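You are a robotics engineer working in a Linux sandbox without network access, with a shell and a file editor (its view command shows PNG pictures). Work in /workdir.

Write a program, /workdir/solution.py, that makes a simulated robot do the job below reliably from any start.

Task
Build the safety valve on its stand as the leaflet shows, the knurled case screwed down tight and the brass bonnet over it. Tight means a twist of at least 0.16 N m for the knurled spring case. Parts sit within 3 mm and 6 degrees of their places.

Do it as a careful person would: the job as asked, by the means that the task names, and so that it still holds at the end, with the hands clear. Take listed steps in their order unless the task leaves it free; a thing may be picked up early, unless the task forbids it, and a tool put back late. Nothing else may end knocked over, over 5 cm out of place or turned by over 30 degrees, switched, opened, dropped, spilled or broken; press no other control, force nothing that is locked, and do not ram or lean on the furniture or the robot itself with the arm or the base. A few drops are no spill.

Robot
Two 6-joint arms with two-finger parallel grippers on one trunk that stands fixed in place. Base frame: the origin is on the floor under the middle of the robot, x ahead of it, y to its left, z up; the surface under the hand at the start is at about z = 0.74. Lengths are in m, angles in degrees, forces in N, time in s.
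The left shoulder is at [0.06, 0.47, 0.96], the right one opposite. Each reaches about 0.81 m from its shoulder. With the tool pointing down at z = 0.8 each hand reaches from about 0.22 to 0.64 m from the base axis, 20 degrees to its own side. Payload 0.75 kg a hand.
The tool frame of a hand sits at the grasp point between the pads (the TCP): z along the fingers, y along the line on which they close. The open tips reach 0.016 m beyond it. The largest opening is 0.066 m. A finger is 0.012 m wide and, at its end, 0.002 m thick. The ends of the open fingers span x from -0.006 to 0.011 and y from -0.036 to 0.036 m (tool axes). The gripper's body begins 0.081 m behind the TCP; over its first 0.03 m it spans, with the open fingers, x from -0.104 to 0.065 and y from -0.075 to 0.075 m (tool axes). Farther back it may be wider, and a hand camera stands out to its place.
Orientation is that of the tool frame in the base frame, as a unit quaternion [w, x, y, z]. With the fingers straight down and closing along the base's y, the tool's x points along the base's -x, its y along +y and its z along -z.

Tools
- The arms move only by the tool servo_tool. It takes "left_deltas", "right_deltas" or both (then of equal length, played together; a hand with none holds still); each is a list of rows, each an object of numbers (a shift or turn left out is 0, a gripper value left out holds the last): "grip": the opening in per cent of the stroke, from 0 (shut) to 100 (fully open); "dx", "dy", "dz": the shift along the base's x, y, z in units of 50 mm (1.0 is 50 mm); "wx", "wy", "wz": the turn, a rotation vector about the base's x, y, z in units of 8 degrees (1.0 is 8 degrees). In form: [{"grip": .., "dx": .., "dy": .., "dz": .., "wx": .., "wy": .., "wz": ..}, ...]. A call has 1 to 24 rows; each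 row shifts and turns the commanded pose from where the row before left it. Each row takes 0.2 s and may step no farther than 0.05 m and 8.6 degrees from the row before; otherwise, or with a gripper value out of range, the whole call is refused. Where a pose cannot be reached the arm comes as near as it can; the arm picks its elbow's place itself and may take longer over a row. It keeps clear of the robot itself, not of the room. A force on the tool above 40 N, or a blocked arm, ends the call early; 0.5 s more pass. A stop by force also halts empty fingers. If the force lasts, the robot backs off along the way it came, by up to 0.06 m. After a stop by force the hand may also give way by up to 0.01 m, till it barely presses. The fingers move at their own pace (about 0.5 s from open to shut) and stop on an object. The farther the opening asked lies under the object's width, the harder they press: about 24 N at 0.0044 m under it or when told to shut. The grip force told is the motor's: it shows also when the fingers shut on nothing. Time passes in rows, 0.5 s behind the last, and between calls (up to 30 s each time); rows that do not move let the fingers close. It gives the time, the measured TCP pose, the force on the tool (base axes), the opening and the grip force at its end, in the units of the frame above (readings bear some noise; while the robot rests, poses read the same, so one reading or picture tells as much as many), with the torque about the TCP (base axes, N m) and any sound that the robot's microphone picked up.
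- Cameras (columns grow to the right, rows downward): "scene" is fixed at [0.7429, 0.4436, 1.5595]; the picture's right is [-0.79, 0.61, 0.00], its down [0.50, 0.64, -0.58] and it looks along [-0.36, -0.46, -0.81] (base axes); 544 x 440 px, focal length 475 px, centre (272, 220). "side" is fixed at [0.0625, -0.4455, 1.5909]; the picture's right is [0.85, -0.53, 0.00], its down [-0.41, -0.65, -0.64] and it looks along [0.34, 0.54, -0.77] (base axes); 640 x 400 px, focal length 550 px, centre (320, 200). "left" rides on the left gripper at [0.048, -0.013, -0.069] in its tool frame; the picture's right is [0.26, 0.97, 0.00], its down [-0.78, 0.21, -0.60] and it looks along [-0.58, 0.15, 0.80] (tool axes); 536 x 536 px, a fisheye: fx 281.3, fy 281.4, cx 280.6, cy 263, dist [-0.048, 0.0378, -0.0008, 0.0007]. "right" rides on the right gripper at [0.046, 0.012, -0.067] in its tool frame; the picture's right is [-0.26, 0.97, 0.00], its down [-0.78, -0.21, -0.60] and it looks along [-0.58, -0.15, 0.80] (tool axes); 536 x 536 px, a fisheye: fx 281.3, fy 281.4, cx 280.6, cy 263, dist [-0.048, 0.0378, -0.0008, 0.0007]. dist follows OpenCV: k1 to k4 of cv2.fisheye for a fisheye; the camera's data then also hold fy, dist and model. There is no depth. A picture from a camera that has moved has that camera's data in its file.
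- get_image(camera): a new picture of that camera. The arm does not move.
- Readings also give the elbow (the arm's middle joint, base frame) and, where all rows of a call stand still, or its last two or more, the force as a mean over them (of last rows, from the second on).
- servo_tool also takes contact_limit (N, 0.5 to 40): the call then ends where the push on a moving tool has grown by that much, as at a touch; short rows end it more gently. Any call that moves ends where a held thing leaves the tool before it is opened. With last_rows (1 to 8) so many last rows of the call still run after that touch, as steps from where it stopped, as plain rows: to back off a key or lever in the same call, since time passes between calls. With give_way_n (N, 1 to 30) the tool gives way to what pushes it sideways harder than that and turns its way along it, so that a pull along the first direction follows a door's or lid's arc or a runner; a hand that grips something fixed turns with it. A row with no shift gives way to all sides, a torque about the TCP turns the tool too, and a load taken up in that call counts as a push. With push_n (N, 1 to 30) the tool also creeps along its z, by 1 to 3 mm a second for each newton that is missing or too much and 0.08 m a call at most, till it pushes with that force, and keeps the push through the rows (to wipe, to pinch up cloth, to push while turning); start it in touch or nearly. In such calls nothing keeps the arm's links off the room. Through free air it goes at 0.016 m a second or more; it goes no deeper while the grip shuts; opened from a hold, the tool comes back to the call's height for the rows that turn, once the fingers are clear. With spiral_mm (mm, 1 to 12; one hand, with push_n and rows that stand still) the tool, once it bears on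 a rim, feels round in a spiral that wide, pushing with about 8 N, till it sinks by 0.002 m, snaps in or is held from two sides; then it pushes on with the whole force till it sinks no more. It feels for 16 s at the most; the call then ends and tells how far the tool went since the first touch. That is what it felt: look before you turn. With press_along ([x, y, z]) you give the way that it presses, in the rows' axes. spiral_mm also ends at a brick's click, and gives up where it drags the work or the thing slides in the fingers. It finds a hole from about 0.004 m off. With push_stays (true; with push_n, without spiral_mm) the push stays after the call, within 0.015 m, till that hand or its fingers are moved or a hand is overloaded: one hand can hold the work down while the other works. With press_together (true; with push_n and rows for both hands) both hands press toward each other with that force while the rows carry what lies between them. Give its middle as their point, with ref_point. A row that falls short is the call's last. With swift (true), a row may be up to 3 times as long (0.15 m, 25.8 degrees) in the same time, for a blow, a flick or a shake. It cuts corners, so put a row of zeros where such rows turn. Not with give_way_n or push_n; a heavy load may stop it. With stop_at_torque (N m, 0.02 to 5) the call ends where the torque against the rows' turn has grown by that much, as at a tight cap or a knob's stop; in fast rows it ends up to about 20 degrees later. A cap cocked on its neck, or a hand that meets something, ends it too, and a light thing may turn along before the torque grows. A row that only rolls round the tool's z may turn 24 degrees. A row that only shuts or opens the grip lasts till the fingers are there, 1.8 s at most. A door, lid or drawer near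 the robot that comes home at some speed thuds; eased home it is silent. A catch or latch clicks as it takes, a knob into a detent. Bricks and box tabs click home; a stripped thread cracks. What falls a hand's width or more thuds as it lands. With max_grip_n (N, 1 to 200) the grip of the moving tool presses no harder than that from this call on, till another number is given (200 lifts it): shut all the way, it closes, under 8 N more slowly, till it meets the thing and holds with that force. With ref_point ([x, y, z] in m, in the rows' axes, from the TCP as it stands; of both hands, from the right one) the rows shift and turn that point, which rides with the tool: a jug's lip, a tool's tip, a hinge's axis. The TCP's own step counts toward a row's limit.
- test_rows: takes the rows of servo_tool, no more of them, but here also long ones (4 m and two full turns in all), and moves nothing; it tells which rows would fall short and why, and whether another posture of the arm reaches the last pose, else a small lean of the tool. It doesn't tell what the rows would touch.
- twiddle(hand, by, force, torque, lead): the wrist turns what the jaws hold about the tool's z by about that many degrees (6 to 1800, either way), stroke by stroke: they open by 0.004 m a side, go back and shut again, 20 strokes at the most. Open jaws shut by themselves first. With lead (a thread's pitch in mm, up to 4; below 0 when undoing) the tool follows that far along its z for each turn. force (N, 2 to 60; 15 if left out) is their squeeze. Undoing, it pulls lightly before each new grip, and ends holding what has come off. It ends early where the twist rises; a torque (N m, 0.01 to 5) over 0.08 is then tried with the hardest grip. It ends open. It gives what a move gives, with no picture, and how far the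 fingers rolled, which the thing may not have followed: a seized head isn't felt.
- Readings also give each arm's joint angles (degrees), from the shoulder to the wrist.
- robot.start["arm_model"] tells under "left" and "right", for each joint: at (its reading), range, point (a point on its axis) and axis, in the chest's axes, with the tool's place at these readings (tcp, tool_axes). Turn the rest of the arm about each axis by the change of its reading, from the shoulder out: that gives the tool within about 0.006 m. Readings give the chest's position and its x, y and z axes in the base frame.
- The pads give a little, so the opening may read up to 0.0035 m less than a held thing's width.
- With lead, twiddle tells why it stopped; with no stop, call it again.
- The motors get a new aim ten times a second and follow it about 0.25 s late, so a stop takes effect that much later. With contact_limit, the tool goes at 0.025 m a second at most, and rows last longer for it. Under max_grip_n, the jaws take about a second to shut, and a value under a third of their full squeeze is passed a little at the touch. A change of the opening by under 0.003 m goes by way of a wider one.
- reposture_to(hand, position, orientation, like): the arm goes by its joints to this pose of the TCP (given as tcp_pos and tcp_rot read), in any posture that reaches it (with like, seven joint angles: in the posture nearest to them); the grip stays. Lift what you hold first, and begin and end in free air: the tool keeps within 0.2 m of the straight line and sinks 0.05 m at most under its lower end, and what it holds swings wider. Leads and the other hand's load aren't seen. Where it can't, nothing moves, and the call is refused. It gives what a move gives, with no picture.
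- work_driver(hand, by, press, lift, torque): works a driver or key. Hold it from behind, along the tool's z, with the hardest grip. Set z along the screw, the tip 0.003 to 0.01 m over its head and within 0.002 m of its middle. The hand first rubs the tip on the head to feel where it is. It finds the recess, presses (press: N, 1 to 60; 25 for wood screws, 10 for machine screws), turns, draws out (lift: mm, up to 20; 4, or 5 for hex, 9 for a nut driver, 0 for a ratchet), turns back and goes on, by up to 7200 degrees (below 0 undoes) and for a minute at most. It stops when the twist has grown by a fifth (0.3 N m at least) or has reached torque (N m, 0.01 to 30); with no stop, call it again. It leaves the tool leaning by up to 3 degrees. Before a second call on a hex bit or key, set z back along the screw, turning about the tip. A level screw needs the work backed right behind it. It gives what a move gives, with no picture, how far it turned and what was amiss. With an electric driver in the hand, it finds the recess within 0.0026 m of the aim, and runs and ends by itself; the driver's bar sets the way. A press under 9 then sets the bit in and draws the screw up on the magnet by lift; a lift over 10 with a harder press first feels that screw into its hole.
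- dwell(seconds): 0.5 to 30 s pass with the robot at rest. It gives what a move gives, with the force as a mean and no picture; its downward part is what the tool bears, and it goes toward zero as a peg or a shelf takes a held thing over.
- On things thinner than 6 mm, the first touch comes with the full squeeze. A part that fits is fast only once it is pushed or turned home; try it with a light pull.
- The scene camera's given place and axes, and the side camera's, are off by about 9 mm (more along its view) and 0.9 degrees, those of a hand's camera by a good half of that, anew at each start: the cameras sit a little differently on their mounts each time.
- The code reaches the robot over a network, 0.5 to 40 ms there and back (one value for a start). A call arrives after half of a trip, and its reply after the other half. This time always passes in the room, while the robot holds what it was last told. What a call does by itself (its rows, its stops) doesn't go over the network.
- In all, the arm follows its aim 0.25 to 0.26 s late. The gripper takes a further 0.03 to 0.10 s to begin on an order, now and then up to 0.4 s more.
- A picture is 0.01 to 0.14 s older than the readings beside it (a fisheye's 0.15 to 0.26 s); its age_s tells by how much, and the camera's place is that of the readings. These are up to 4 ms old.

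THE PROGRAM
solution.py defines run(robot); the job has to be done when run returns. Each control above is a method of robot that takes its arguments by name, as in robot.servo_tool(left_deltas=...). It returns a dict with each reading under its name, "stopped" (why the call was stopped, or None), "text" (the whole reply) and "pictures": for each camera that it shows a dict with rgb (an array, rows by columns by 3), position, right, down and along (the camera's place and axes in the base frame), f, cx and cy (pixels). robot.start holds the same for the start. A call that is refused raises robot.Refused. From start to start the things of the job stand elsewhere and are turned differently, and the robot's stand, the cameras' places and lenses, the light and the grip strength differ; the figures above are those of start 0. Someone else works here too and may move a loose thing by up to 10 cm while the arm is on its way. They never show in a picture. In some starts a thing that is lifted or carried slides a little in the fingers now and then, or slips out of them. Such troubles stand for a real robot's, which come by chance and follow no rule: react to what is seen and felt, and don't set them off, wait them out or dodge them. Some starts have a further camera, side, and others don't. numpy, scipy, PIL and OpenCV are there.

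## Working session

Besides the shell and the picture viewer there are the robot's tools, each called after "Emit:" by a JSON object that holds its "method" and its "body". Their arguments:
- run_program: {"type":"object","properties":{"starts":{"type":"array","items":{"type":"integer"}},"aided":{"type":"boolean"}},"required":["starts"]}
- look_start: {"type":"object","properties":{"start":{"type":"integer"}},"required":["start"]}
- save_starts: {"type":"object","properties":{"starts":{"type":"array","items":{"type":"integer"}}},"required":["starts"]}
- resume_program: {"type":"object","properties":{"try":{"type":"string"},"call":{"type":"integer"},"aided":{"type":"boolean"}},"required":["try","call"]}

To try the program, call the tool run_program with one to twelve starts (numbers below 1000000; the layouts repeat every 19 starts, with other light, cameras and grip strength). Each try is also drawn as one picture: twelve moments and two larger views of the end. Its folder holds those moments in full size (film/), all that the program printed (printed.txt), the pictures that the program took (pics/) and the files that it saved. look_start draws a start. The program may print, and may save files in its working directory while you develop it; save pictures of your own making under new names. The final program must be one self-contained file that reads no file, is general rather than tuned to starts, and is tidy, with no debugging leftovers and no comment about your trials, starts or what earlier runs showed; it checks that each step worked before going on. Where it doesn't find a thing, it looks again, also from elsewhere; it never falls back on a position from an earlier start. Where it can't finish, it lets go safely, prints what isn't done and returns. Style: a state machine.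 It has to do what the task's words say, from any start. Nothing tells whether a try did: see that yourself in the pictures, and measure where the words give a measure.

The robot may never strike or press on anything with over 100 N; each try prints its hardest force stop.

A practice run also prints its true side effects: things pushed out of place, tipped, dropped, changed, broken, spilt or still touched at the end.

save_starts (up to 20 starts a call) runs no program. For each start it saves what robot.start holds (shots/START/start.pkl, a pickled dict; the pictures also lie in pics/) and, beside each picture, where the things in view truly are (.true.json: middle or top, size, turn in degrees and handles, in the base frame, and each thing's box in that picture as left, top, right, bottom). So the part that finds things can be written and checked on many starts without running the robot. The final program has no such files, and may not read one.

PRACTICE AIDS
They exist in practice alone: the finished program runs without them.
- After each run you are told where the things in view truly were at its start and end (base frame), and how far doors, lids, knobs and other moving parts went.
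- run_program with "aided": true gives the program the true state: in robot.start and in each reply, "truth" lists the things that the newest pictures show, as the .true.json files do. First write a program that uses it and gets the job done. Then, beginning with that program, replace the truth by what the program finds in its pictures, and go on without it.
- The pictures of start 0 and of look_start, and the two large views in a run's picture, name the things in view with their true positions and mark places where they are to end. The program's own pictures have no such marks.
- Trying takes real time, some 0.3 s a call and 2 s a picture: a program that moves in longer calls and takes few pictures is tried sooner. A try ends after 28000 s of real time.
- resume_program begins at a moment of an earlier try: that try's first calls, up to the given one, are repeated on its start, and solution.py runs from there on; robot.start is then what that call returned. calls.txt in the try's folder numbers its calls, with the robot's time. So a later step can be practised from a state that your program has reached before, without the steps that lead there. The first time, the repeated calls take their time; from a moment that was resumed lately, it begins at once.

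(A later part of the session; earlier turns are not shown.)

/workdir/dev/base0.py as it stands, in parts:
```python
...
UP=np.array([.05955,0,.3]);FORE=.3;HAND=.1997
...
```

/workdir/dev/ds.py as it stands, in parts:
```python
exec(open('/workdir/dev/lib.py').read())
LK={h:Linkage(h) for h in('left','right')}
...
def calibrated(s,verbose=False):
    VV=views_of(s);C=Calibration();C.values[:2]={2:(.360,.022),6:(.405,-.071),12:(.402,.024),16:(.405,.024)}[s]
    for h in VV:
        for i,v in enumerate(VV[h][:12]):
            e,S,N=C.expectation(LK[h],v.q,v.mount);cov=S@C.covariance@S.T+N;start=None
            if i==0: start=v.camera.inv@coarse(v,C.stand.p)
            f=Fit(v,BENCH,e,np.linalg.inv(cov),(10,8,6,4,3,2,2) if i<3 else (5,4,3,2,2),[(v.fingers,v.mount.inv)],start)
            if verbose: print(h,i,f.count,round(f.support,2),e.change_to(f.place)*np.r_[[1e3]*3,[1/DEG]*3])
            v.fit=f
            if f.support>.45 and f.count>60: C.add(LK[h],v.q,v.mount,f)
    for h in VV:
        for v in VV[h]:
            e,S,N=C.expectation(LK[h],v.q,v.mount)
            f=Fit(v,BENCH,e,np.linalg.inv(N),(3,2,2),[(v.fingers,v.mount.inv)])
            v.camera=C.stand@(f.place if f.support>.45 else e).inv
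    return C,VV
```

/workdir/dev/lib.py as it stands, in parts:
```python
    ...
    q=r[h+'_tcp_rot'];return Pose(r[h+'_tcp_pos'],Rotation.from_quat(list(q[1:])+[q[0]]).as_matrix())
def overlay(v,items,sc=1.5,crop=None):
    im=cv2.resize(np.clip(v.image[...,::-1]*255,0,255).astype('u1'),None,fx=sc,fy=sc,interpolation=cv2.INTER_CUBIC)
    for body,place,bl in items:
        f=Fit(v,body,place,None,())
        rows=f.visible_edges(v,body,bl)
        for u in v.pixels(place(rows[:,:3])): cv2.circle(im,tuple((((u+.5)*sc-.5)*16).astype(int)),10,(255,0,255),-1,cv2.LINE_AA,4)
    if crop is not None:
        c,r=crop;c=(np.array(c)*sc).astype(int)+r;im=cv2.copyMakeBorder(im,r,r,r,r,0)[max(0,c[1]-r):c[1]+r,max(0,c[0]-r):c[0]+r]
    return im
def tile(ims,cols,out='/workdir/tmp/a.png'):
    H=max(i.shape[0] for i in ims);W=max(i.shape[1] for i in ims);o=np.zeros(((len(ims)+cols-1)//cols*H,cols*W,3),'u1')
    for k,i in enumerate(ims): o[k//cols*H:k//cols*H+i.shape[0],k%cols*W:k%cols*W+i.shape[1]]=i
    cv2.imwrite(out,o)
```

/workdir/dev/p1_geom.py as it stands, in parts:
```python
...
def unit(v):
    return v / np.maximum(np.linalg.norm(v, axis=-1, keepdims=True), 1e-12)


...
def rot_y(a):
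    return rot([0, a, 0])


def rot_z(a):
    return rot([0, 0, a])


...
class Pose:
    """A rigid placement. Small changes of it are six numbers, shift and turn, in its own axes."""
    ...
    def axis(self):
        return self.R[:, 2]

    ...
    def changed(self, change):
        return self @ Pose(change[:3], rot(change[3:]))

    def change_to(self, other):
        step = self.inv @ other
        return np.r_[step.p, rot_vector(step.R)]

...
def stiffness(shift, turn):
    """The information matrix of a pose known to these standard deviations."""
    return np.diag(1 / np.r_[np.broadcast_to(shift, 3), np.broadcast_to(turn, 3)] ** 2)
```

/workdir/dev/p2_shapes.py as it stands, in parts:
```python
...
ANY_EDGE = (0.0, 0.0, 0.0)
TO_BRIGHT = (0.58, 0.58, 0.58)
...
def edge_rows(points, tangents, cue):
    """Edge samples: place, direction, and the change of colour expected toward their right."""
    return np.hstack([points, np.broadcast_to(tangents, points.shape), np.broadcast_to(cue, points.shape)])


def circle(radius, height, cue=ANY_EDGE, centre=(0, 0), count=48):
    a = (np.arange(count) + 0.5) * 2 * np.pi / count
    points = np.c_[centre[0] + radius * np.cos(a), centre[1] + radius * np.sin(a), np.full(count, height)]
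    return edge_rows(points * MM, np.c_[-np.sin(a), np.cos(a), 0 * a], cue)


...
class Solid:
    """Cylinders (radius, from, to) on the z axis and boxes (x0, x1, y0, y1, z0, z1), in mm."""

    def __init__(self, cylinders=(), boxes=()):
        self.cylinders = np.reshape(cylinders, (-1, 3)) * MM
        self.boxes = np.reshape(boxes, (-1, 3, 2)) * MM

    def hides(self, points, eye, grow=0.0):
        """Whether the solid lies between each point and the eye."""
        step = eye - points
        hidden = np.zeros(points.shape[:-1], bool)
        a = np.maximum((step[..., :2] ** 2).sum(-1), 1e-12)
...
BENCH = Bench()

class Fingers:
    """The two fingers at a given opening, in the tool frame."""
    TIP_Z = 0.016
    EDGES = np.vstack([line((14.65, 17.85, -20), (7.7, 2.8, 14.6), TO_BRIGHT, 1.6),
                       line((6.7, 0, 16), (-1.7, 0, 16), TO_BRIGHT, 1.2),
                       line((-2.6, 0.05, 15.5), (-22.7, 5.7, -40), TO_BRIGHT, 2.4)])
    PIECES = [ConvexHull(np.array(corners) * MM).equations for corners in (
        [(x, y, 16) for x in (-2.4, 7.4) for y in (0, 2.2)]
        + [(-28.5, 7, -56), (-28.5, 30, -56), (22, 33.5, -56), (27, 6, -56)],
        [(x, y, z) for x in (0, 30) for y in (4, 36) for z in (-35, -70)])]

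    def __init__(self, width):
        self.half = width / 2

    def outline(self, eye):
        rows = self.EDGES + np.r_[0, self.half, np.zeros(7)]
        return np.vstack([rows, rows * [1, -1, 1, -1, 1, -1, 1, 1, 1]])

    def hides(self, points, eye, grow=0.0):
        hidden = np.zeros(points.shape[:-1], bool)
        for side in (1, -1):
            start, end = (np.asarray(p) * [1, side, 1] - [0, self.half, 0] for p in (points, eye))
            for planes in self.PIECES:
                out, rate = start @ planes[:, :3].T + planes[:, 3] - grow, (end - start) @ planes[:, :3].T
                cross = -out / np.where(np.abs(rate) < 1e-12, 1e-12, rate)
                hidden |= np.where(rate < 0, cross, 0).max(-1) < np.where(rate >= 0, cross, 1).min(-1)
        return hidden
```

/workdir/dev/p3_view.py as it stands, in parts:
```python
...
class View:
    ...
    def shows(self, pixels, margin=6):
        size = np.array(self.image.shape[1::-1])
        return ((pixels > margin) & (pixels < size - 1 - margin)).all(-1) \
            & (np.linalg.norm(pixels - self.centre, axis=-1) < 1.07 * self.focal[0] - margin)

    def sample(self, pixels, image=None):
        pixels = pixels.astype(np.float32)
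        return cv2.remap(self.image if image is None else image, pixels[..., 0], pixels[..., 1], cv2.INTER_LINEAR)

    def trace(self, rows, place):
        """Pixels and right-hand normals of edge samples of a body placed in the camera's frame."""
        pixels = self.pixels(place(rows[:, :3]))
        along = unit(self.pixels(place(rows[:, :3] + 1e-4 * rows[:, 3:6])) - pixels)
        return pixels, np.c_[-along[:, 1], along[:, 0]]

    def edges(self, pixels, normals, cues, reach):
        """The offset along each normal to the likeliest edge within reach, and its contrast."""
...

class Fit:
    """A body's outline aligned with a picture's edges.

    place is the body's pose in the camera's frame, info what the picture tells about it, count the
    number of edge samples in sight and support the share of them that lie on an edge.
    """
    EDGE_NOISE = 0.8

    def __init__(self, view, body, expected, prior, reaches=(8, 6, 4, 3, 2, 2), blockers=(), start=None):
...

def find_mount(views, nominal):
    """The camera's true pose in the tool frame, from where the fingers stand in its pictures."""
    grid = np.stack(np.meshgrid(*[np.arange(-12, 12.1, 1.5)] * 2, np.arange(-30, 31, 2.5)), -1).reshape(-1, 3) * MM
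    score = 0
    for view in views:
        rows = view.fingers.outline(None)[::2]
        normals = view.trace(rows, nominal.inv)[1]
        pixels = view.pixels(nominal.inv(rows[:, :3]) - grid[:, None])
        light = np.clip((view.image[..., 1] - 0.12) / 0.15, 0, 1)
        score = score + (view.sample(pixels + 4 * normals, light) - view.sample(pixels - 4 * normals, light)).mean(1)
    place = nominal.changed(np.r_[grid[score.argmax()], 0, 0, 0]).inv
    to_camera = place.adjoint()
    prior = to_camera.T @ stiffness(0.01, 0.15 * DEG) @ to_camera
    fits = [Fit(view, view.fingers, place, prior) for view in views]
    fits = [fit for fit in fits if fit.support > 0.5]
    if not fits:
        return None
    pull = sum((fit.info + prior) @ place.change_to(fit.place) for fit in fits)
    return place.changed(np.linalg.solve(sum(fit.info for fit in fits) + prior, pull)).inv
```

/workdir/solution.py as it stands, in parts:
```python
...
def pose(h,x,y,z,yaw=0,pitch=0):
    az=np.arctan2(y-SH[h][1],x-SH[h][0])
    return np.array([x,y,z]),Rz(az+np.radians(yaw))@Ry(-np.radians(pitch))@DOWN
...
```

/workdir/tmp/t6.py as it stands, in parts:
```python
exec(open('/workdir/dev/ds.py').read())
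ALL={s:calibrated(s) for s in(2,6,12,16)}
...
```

View /workdir/tmp/a.png

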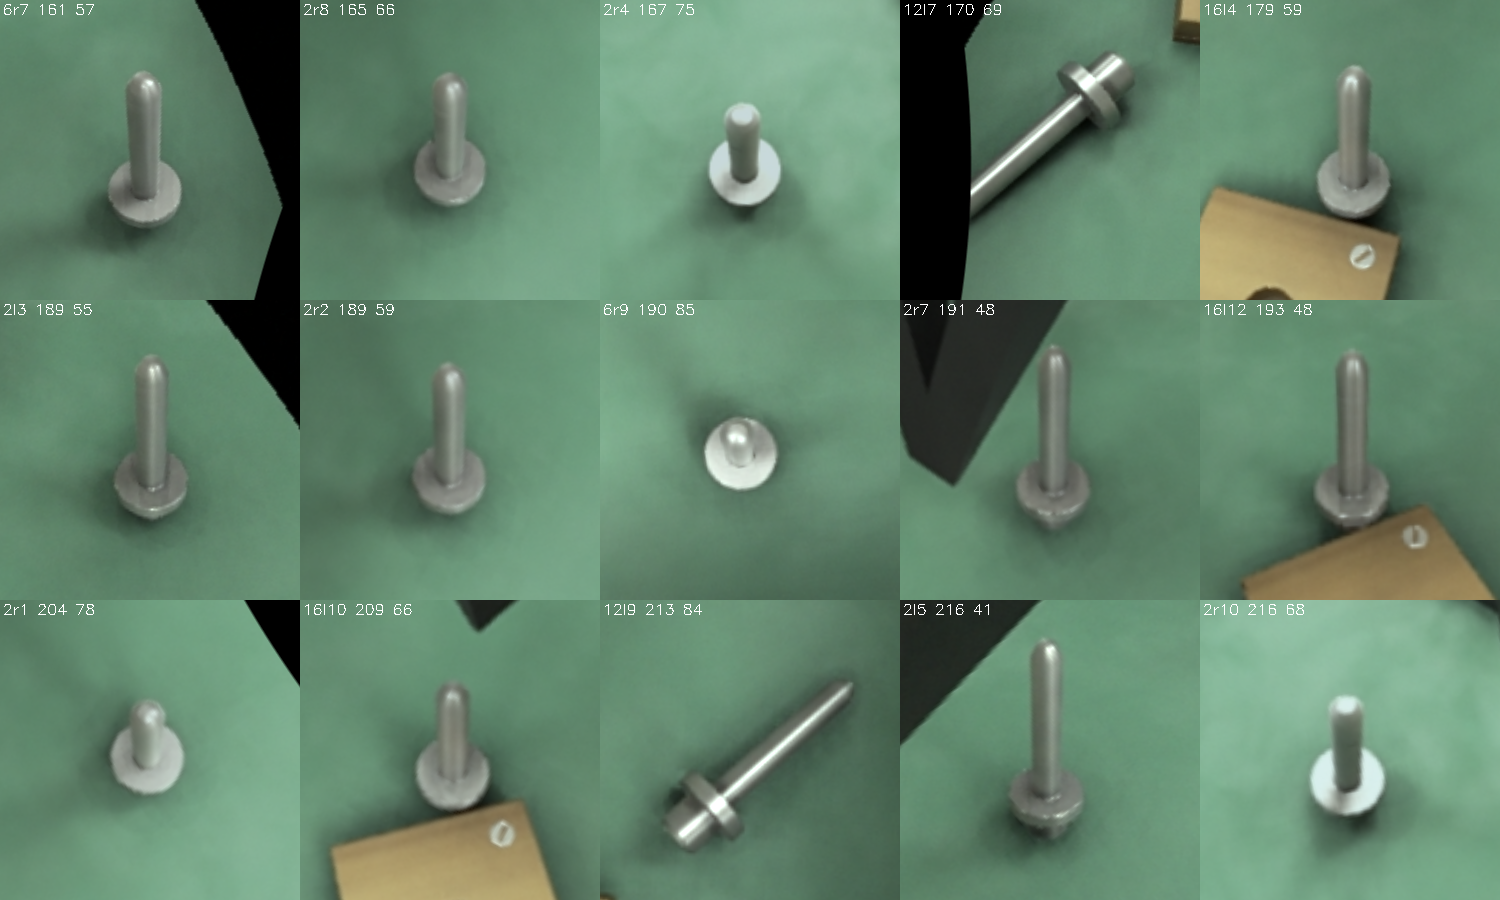

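View /workdir/tmp/b.png

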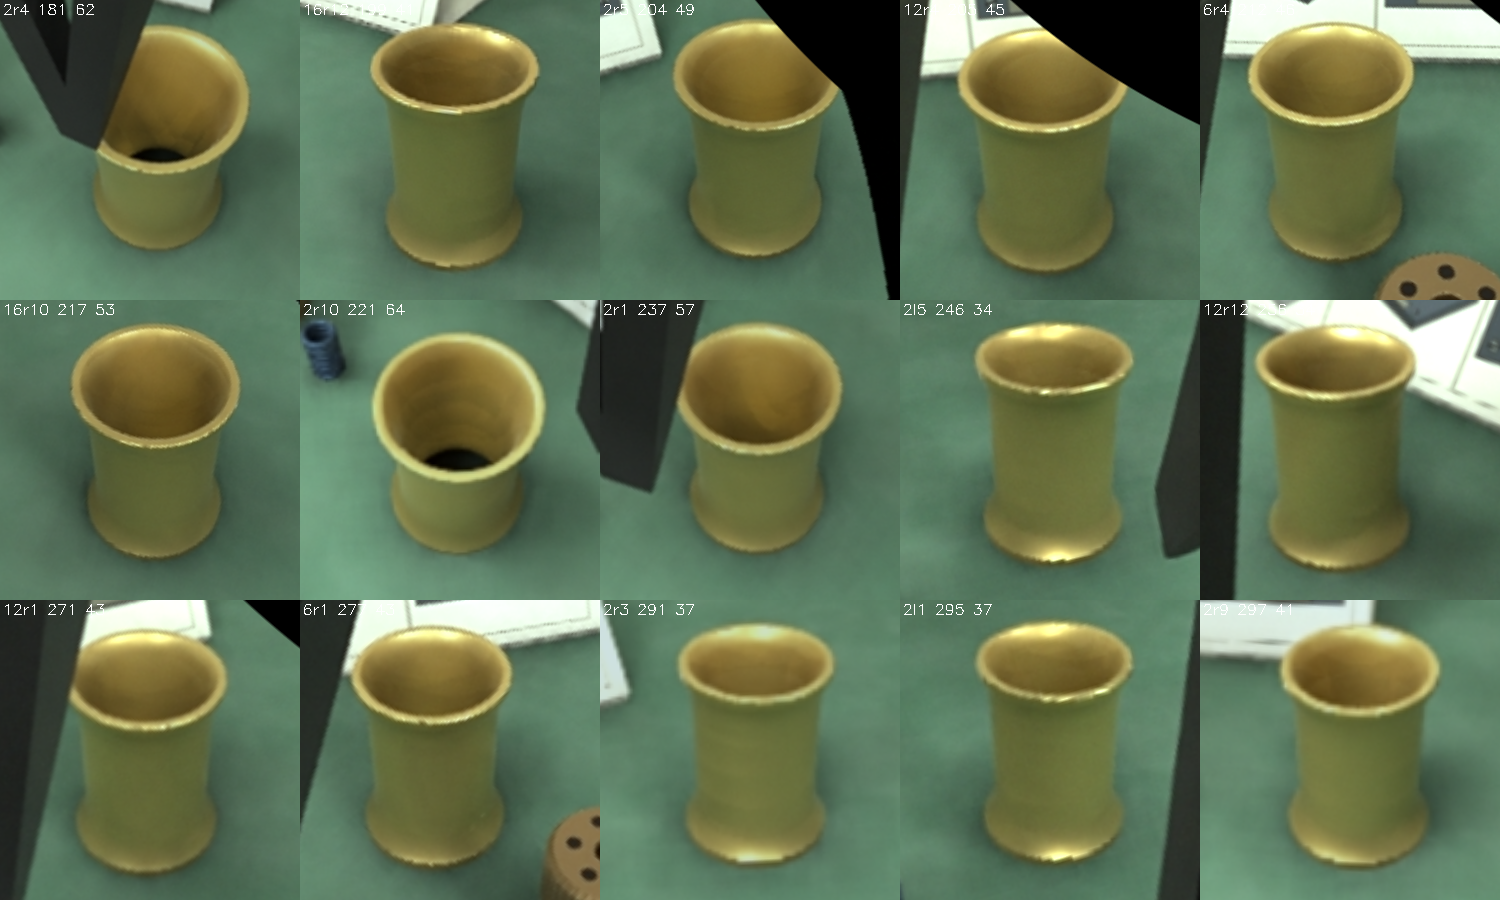

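View /workdir/tmp/c.png

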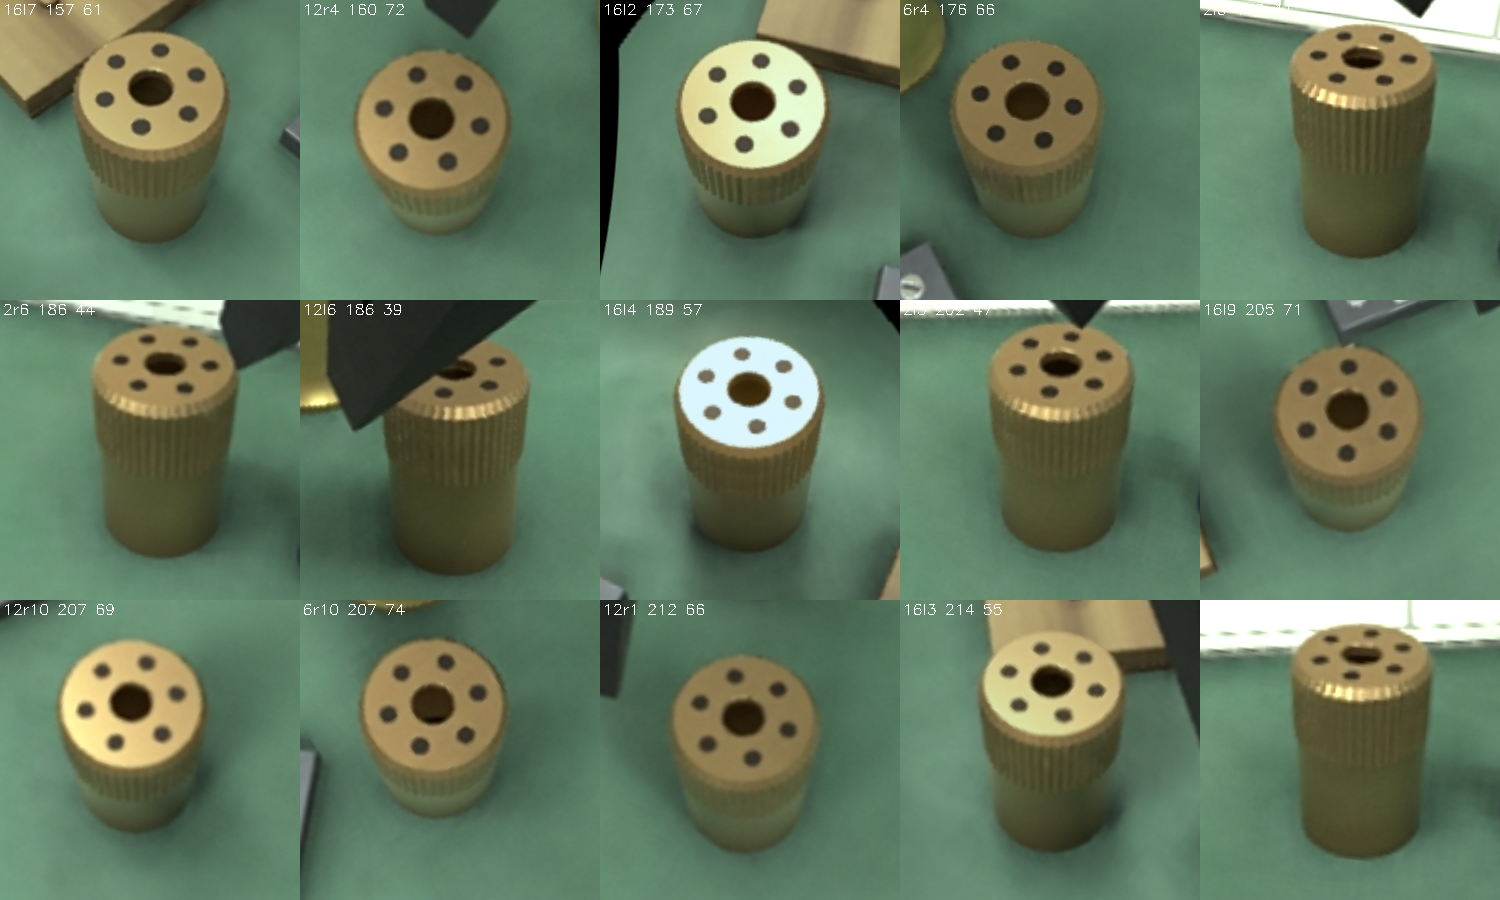

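View /workdir/tmp/d.png

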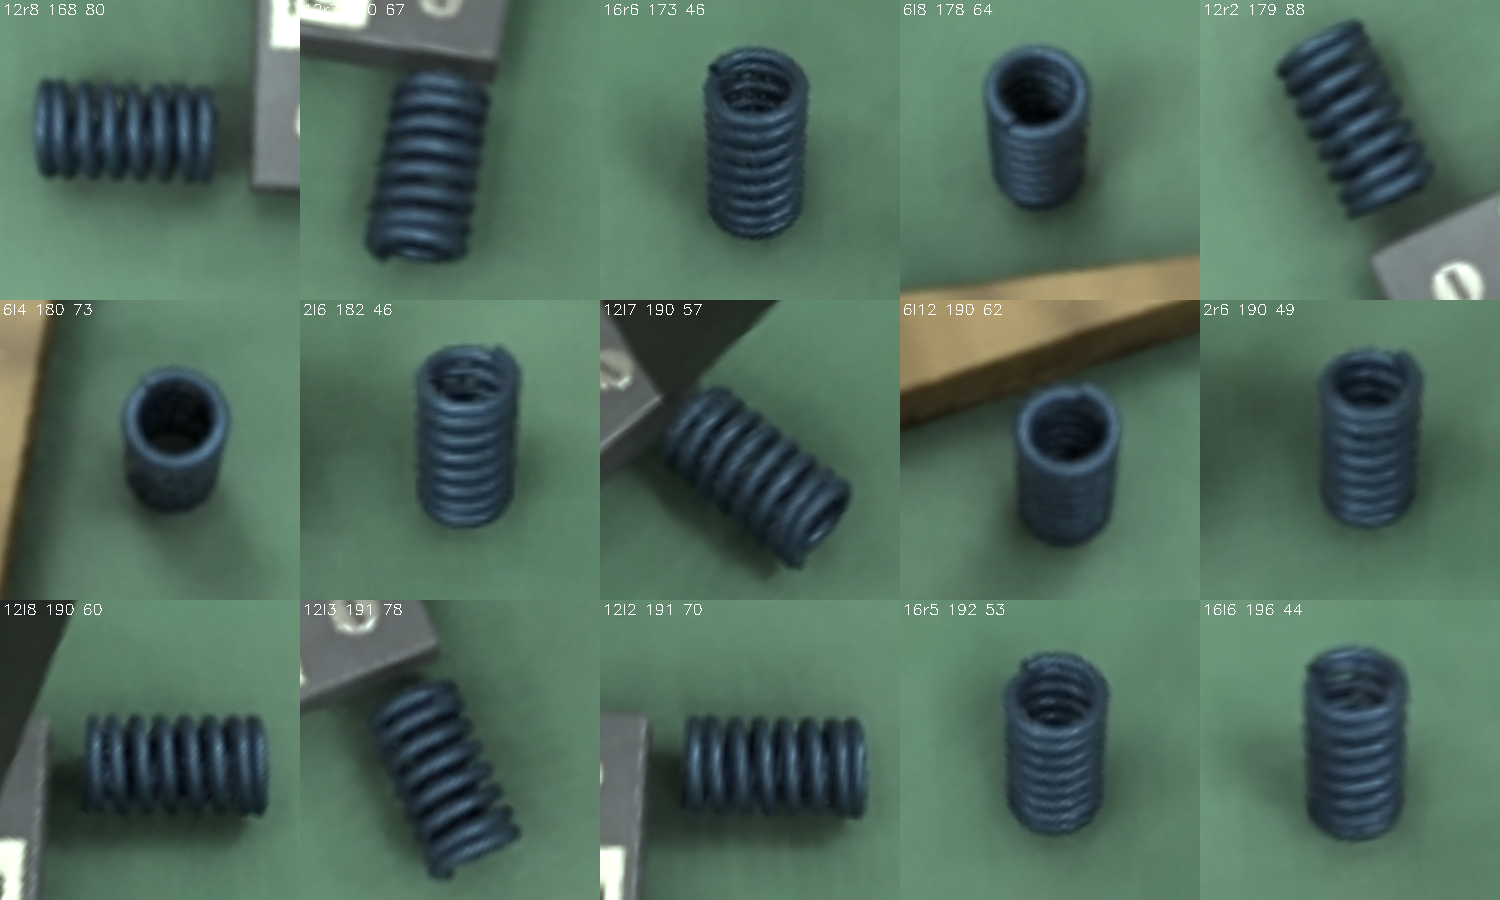

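View /workdir/tmp/e.png

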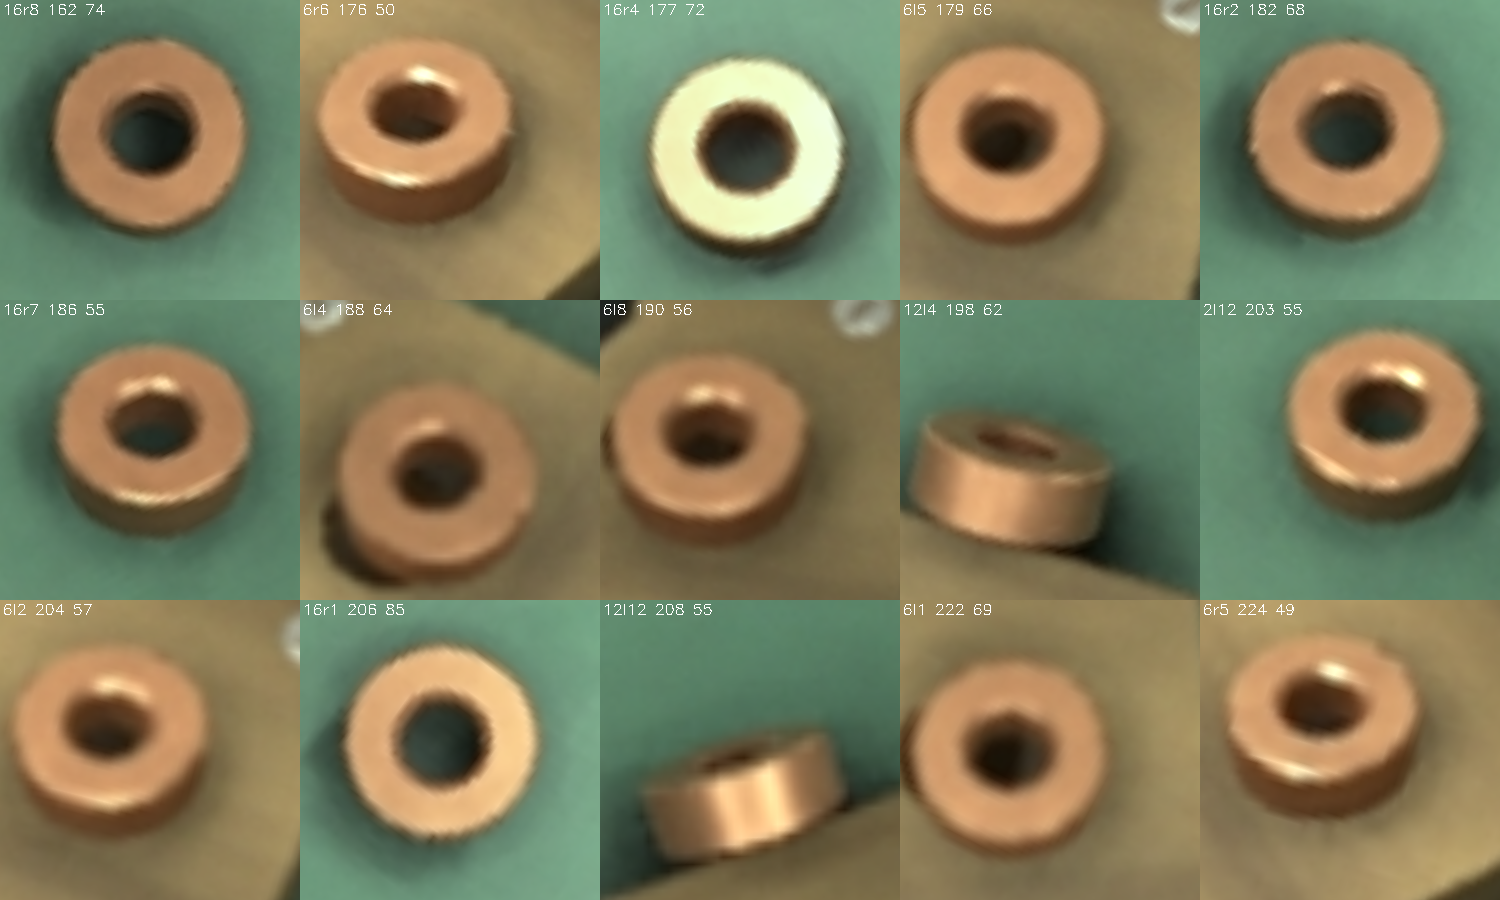

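```bash
cd /workdir
python3 - <<'E'
s=open('dev/p2_shapes.py').read()
a=s.index('class Fingers:')
new='''class Lathe(Solid):
    """A turned part: its outer profile (radius, height) from foot to top and the radii of the holes in its ends, in mm.

    The origin is in the middle of the axis.
    """

    def __init__(self, name, profile, holes, cue):
        self.name, self.cue = name, np.array(cue, float)
        profile = np.array(profile, float)
        half = profile[-1, 1] / 2
        self.profile = (profile - [0, half]) * MM
        self.height, self.radius = 2 * half * MM, self.profile[:, 0].max()
        self.holes = [(end, radius * MM, circle(radius, end * half, TO_BRIGHT, count=int(12 + radius))[:, [0, 1, 2, 3, 4, 5, 6, 7, 8]])
                      for end, radius in zip((-1, 1), holes) if radius]
        steps = np.diff(self.profile, axis=0)
        self.normals = np.vstack([(0, -1), unit(steps[:, ::-1] * [1, -1]), (0, 1)])
        slices = []
        for (r0, z0), (r1, z1) in zip(profile, profile[1:]):
            cuts = np.linspace(0, 1, 2 + int(abs(r1 - r0) / 1.5))
            slices += [(min(r0 + (r1 - r0) * a, r0 + (r1 - r0) * b), z0 - half + (z1 - z0) * a, z0 - half + (z1 - z0) * b)
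                       for a, b in zip(cuts, cuts[1:]) if z1 > z0]
        super().__init__(slices)
        corners = [i for i in range(len(profile)) if self.normals[i, 0] * self.normals[i + 1, 1] > self.normals[i, 1] * self.normals[i + 1, 0]]
        counts = [int(10 + 2 * profile[i, 0]) for i in corners]
        self.rims = np.vstack([circle(*self.profile[i] / MM, count=n) for i, n in zip(corners, counts)])
        self.rim_corner = np.repeat(corners, counts)
        counts = np.round(steps[:, 1] / (1.7 * MM)).astype(int)
        self.flank_face = np.repeat(np.arange(len(steps)), counts)
        self.flanks = self.profile[self.flank_face] + steps[self.flank_face] * np.concatenate([(np.arange(n) + 0.5) / n for n in counts if n])[:, None]

    def silhouette(self, eye):
        """Points and directions of the outline, with the background to their right."""
        points, tangents = self.rims[:, :3], self.rims[:, 3:6]
        radial = np.cross(tangents, UP)
        below, above = (radial * self.normals[self.rim_corner + k, :1] + UP * self.normals[self.rim_corner + k, 1:] for k in (0, 1))
        on_rim = (below * (eye - points)).sum(1) * (above * (eye - points)).sum(1) < 0
        pieces = [np.hstack([points, tangents, below + above])[on_rim]]
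        normal = self.normals[self.flank_face + 1]
        cosine = (self.flanks[:, 0] - normal[:, 1] / normal[:, 0] * (eye[2] - self.flanks[:, 1])) / max(np.hypot(*eye[:2]), 1e-9)
        grazed = np.abs(cosine) < 1
        flanks, normal = self.flanks[grazed], normal[grazed]
        for side in (-1, 1):
            turn = np.arctan2(eye[1], eye[0]) + side * np.arccos(cosine[grazed])
            radial = np.c_[np.cos(turn), np.sin(turn), 0 * turn]
            pieces.append(np.hstack([radial * flanks[:, :1] + UP * flanks[:, 1:], UP * normal[:, :1] - radial * normal[:, 1:],
                                     radial * normal[:, :1] + UP * normal[:, 1:]]))
        points, tangents, outward = np.split(np.vstack(pieces), 3, axis=1)
        tangents = tangents * np.sign((np.cross(tangents, eye - points) * outward).sum(1, keepdims=True))
        free = ~self.hides(points + 0.3 * MM * unit(outward) - 2 * (eye - points), eye)
        return points[free], tangents[free]

    def outline(self, eye):
        rows = [edge_rows(*self.silhouette(eye), self.cue)]
        rows += [ring * np.r_[1, 1, 1, end, end, end, 1, 1, 1] for end, _, ring in self.holes
                 if end * unit(eye - ring[0, 2] * UP)[2] > 0.3]
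        return np.vstack(rows)


SPINDLE = Lathe('spindle', [(5.5, 0), (6.5, 1.5), (6.5, 11), (12, 11), (12, 16), (4.2, 16), (4.2, 66), (2, 72)], (0, 0), ANY_EDGE)
SPRING = Lathe('spring', [(7.5, 0), (8.4, 1), (8.4, 29), (7.5, 30)], (0, 0), ANY_EDGE)
COLLAR = Lathe('collar', [(10.7, 0), (11.5, 0.8), (11.5, 8.2), (10.7, 9)], (5.5, 5.5), ANY_EDGE)
CASE = Lathe('case', [(18.5, 0), (18.5, 35), (20, 37), (20, 59), (18, 61)], (15.5, 5.3), ANY_EDGE)
BONNET = Lathe('bonnet', [(29, 0), (29, 1.5), (25, 10), (25, 67), (29, 75), (29, 77)], (0, 0), ANY_EDGE)
PARTS = (SPINDLE, SPRING, COLLAR, CASE, BONNET)


'''
open('dev/p2_shapes.py','w').write(s[:a]+new+s[a:])

s=open('dev/p3_view.py').read()
a=s.index('class Fit:');b=s.index('def find_mount')
new='''class Sight:
    """A view with its camera's pose in some frame, and the solids (each with its pose there) that may be in the way."""

    def __init__(self, view, camera, blockers=()):
        self.view, self.to_camera = view, camera.inv
        self.blockers = [(solid, place.inv @ camera) for solid, place in blockers]

    def sees(self, points):
        """Which points, given in the camera's frame, are in the picture and not hidden."""
        seen = self.view.shows(self.view.pixels(points))
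        for solid, camera in self.blockers:
            if seen.any():
                seen[seen] = ~solid.hides(camera(points[seen]), camera.p, solid.FRINGE)
        return seen

    def measure(self, body, place, reach):
        """Rows of: the distance to the edge found (pixels), its trust, and the outline's slopes by the body's pose."""
        place = self.to_camera @ place
        rows = body.outline(place.inv.p)
        rows = rows[self.sees(place(rows[:, :3]))]
        if not len(rows):
            return np.zeros((0, 8))
        pixels, normals = self.view.trace(rows, place)
        offset, contrast = self.view.edges(pixels, normals, rows[:, 6:], reach)
        moved = [self.view.pixels(place(rows[:, :3] + 1e-5 * e)) - pixels for e in np.eye(3)]
        by_shift = np.einsum('knd,nd->nk', np.array(moved), normals) / 1e-5
        return np.c_[offset, np.clip((contrast - 0.02) / 0.06, 0, 1), by_shift, np.cross(rows[:, :3], by_shift)]


class Fit:
    """A body's outline aligned with the edges in one or more sights.

    place is the body's pose in the sights' frame, info what the pictures tell about it, count the
    number of edge samples in sight and support the share of them that lie on an edge.
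    """
    EDGE_NOISE = 0.8

    def __init__(self, body, sights, expected, prior, reaches=(8, 6, 4, 3, 2, 2), start=None):
        self.place, self.info, self.count, self.support = start or expected, np.zeros((6, 6)), 0, 0.0
        for reach in reaches:
            rows = np.vstack([sight.measure(body, self.place, reach) for sight in sights])
            offset, trust, slopes = rows[:, 0], rows[:, 1], rows[:, 2:]
            self.count = len(rows)
            if self.count < 12:
                self.support = 0.0
                return
            pull, change = expected.change_to(self.place), np.zeros(6)
            for scale in np.geomspace(reach, max(0.6, reach / 4), 4):
                weight = trust / (1 + ((offset - slopes @ change) / scale) ** 2) ** 2 / self.EDGE_NOISE ** 2
                self.info = slopes.T * weight @ slopes
                change = np.linalg.solve(self.info + prior, slopes.T @ (weight * offset) - prior @ pull)
            self.place = self.place.changed(change)
            self.support = float(np.mean(trust * np.exp(-(offset - slopes @ change) ** 2 / 2)))


'''
s=s[:a]+new+s[b:]
s=s.replace("Fit(view, view.fingers, place, prior)","Fit(view.fingers, [Sight(view, Pose())], place, prior)")
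open('dev/p3_view.py','w').write(s)
s=open('dev/p2_shapes.py').read()
s=s.replace('''on the z axis and boxes (x0, x1, y0, y1, z0, z1), in mm."""
''','''on the z axis and boxes (x0, x1, y0, y1, z0, z1), in mm."""
    FRINGE = 0.0
''').replace("    TIP_Z = 0.016\n","    TIP_Z = 0.016\n    FRINGE = 0.8 * MM\n").replace("[:, [0, 1, 2, 3, 4, 5, 6, 7, 8]]","")
open('dev/p2_shapes.py','w').write(s)
s=open('dev/ds.py').read()
s=s.replace("Fit(v,BENCH,e,np.linalg.inv(cov),(10,8,6,4,3,2,2) if i<3 else (5,4,3,2,2),[(v.fingers,v.mount.inv)],start)","Fit(BENCH,[Sight(v,Pose(),[(v.fingers,v.mount.inv)])],e,np.linalg.inv(cov),(10,8,6,4,3,2,2) if i<3 else (5,4,3,2,2),start)")
s=s.replace("Fit(v,BENCH,e,np.linalg.inv(N),(3,2,2),[(v.fingers,v.mount.inv)])","Fit(BENCH,[Sight(v,Pose(),[(v.fingers,v.mount.inv)])],e,np.linalg.inv(N),(3,2,2))")
s+='''
NAMES={'valve spindle':SPINDLE,'valve spring':SPRING,'spring collar':COLLAR,'knurled spring case':CASE,'brass bonnet':BONNET}
def rect_overlay(v,body,place,half,n=300,dots=True,cam=None):
    cam=cam or v.camera;c=place.p;d=unit(c-cam.p);x=unit(np.cross(d,UP));y=np.cross(d,x)
    g=np.linspace(-half,half,n);P=c+g[None,:,None]*x+g[:,None,None]*y
    im=np.clip(v.sample(v.pixels(cam.inv(P)))[...,::-1]*300,0,255).astype('u1').copy()
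    if dots:
        Q=place(body.outline(place.inv(cam.p))[:,:3])-cam.p;Q=Q/(Q@d)[:,None]*np.linalg.norm(c-cam.p)
        for u in (np.c_[Q@x,Q@y]+half)/(2*half)*(n-1): cv2.circle(im,tuple((u*16).astype(int)),12,(255,0,255),-1,cv2.LINE_AA,4)
    return im
'''
open('dev/ds.py','w').write(s)
s=open('dev/lib.py').read()
a=s.index('def overlay');b=s.index('def tile')
s=s[:a]+'''def overlay(sight,items,sc=1.5,crop=None):
    v=sight.view
    im=cv2.resize(np.clip(v.image[...,::-1]*255,0,255).astype('u1'),None,fx=sc,fy=sc,interpolation=cv2.INTER_CUBIC)
    for body,place in items:
        place=sight.to_camera@place;P=place(body.outline(place.inv.p)[:,:3]);P=P[sight.sees(P)]
        for u in v.pixels(P): cv2.circle(im,tuple((((u+.5)*sc-.5)*16).astype(int)),10,(255,0,255),-1,cv2.LINE_AA,4)
    if crop is not None:
        c,r=crop;c=(np.array(c)*sc).astype(int)+r;im=cv2.copyMakeBorder(im,r,r,r,r,0)[max(0,c[1]-r):c[1]+r,max(0,c[0]-r):c[0]+r]
    return im
'''+s[b:]
open('dev/lib.py','w').write(s)
E
cat > tmp/t7.py <<'E'
exec(open('/workdir/dev/ds.py').read())
ALL={s:calibrated(s) for s in(2,6,12,16)}
ims=[]
for name,part in NAMES.items():
  for s,(C,VV) in ALL.items():
    vs=[v for h in VV for v in VV[h][:12]]
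    t=[t for v in vs for t in v.truth if t['name']==name][-1];c=np.array(t['centre'])
    vs=[v for v in vs if np.linalg.norm(v.camera.p-c)<.3]
    S=[Sight(v,v.camera,[(v.fingers,v.tool)]) for v in vs]
    best=None
    for R in ([np.eye(3)] if t['tilt']<5 else [rot_z(a*DEG)@rot_y(t['tilt']*DEG) for a in range(0,360,15)]):
        f=Fit(part,S,Pose(c,R),stiffness(.005,.2),(4,3,2,2))
        if best is None or f.support>best.support: best=f
    f=best;print(name,s,len(S),t['tilt'],f.count,round(f.support,2),(f.place.p-c)*1e3,f.place.axis,(f.place.p[2]-.74)*1e3)
    E=[]
    for si in S:
        g=Fit(part,[si],f.place,stiffness(np.r_[.005,.005,.0001],.001),(4,3,2,2))
        if g.count>40: E.append(np.r_[(g.place.p-f.place.p)[:2]*1e3,g.support])
    E=np.array(E);print('     single',len(E),E[:,:2].std(0),np.abs(E[:,:2]).max(0),E[:,2].min().round(2),E[:,2].mean().round(2))
    vs=[si.view for si in S if si.sees(si.to_camera(c[None]))[0]];v=min(vs,key=lambda v:np.linalg.norm(v.camera.p-c))
    ims.append(rect_overlay(v,part,f.place,max(part.height,2*part.radius)*.7))
tile([ims[i*4+j] for j in range(4) for i in range(5)],5)
E
python3 tmp/t7.py
```

```text
valve spindle 2 22 0 1245 0.77 [ 0.92 -1.94  0.25] [-0.    0.02  1.  ] 36.25062816035884
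     single 15 [0.55 0.44] [1.35 1.06] 0.67 0.81
valve spindle 6 20 0 552 0.82 [1.4  2.88 0.73] [0. 0. 1.] 36.727764236352265
     single 4 [0.24 0.26] [0.51 0.58] 0.81 0.84
valve spindle 12 19 98 1001 0.57 [-0.77  0.07 -0.86] [-0.67 -0.72 -0.16] 8.136646346853738
     single 9 [1.63 2.56] [4.92 7.34] 0.52 0.6
valve spindle 16 13 0 504 0.81 [ 1.39 -1.01  0.26] [ 0. -0.  1.] 36.26140243114684
     single 5 [0.43 0.22] [0.96 0.29] 0.78 0.84
valve spring 2 19 0 1054 0.74 [ 0.26 -3.21  0.2 ] [-0.17  0.03  0.98] 15.204501761202692
     single 18 [0.48 0.44] [0.98 1.07] 0.6 0.78
valve spring 6 19 0 810 0.64 [-1.74  0.86 -0.33] [-0.01  0.02  1.  ] 14.669456910649025
     single 13 [0.42 1.31] [1.13 3.43] 0.53 0.79
valve spring 12 23 90 960 0.6 [ 1.33 -0.69 -1.35] [-1.    0.01 -0.01] 6.65224278789367
     single 15 [0.03 1.08] [0.09 2.55] 0.48 0.67
valve spring 16 20 0 1129 0.87 [ 0.32 -1.14 -0.12] [-0.04  0.01  1.  ] 14.87550669889226
     single 19 [0.22 0.32] [0.47 0.79] 0.77 0.88
spring collar 2 4 0 82 0.4 [ 0.65  2.46 -2.89] [0.11 0.06 0.99] 1.108700415240138
     single 1 [0. 0.] [0.15 0.15] 0.34 0.34
spring collar 6 21 0 986 0.54 [-0.47  1.88 -0.66] [0.06 0.43 0.9 ] 17.338145900417157
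     single 16 [0.47 0.71] [1.35 2.23] 0.54 0.63
spring collar 12 9 47 211 0.48 [-1.64 -0.06 -0.77] [ 0.66 -0.25  0.71] 10.228541498355614
     single 3 [1.78 0.7 ] [4.16 1.19] 0.5 0.55
spring collar 16 20 0 905 0.85 [ 0.64 -1.06  0.21] [-0.    0.01  1.  ] 4.21496180481451
     single 14 [0.12 0.2 ] [0.23 0.49] 0.8 0.86
knurled spring case 2 19 0 2472 0.87 [ 1.48 -3.62  0.64] [ 0.01 -0.    1.  ] 30.642416066717804
     single 19 [0.22 0.19] [0.54 0.38] 0.85 0.9
knurled spring case 6 14 0 881 0.35 [ 0.2  -0.08 -0.46] [-0.01 -0.01  1.  ] 29.538480062194505
     single 8 [1.05 1.18] [2.33 3.43] 0.31 0.41
knurled spring case 12 20 0 1522 0.82 [-3.43  3.53  0.11] [ 0.01 -0.01  1.  ] 30.107131210870165
     single 15 [0.32 0.23] [0.68 0.64] 0.73 0.85
knurled spring case 16 23 0 1729 0.79 [ 0.73 -0.21 -0.23] [-0.    0.02  1.  ] 29.767439822226848
     single 17 [0.22 0.2 ] [0.46 0.42] 0.7 0.82
brass bonnet 2 19 0 1672 0.59 [ 0.89 -3.72 -0.8 ] [-0.05  0.02  1.  ] 37.19661776627403
     single 15 [1.05 1.56] [3.32 3.77] 0.6 0.75
brass bonnet 6 8 0 736 0.43 [ 3.04  2.04 -0.81] [-0.03 -0.04  1.  ] 37.19393398252657
     single 7 [1.26 1.58] [3.7 3.5] 0.35 0.67
brass bonnet 12 8 0 584 0.7 [-1.67  1.67  3.55] [ 0.03 -0.03  1.  ] 41.54881793861276
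     single 6 [0.37 0.19] [0.7  0.32] 0.64 0.73
brass bonnet 16 5 0 337 0.73 [-1.26 -2.38  0.12] [-0.06  0.03  1.  ] 38.11926024528589
     single 3 [1.38 1.61] [3.41 3.78] 0.68 0.8
```

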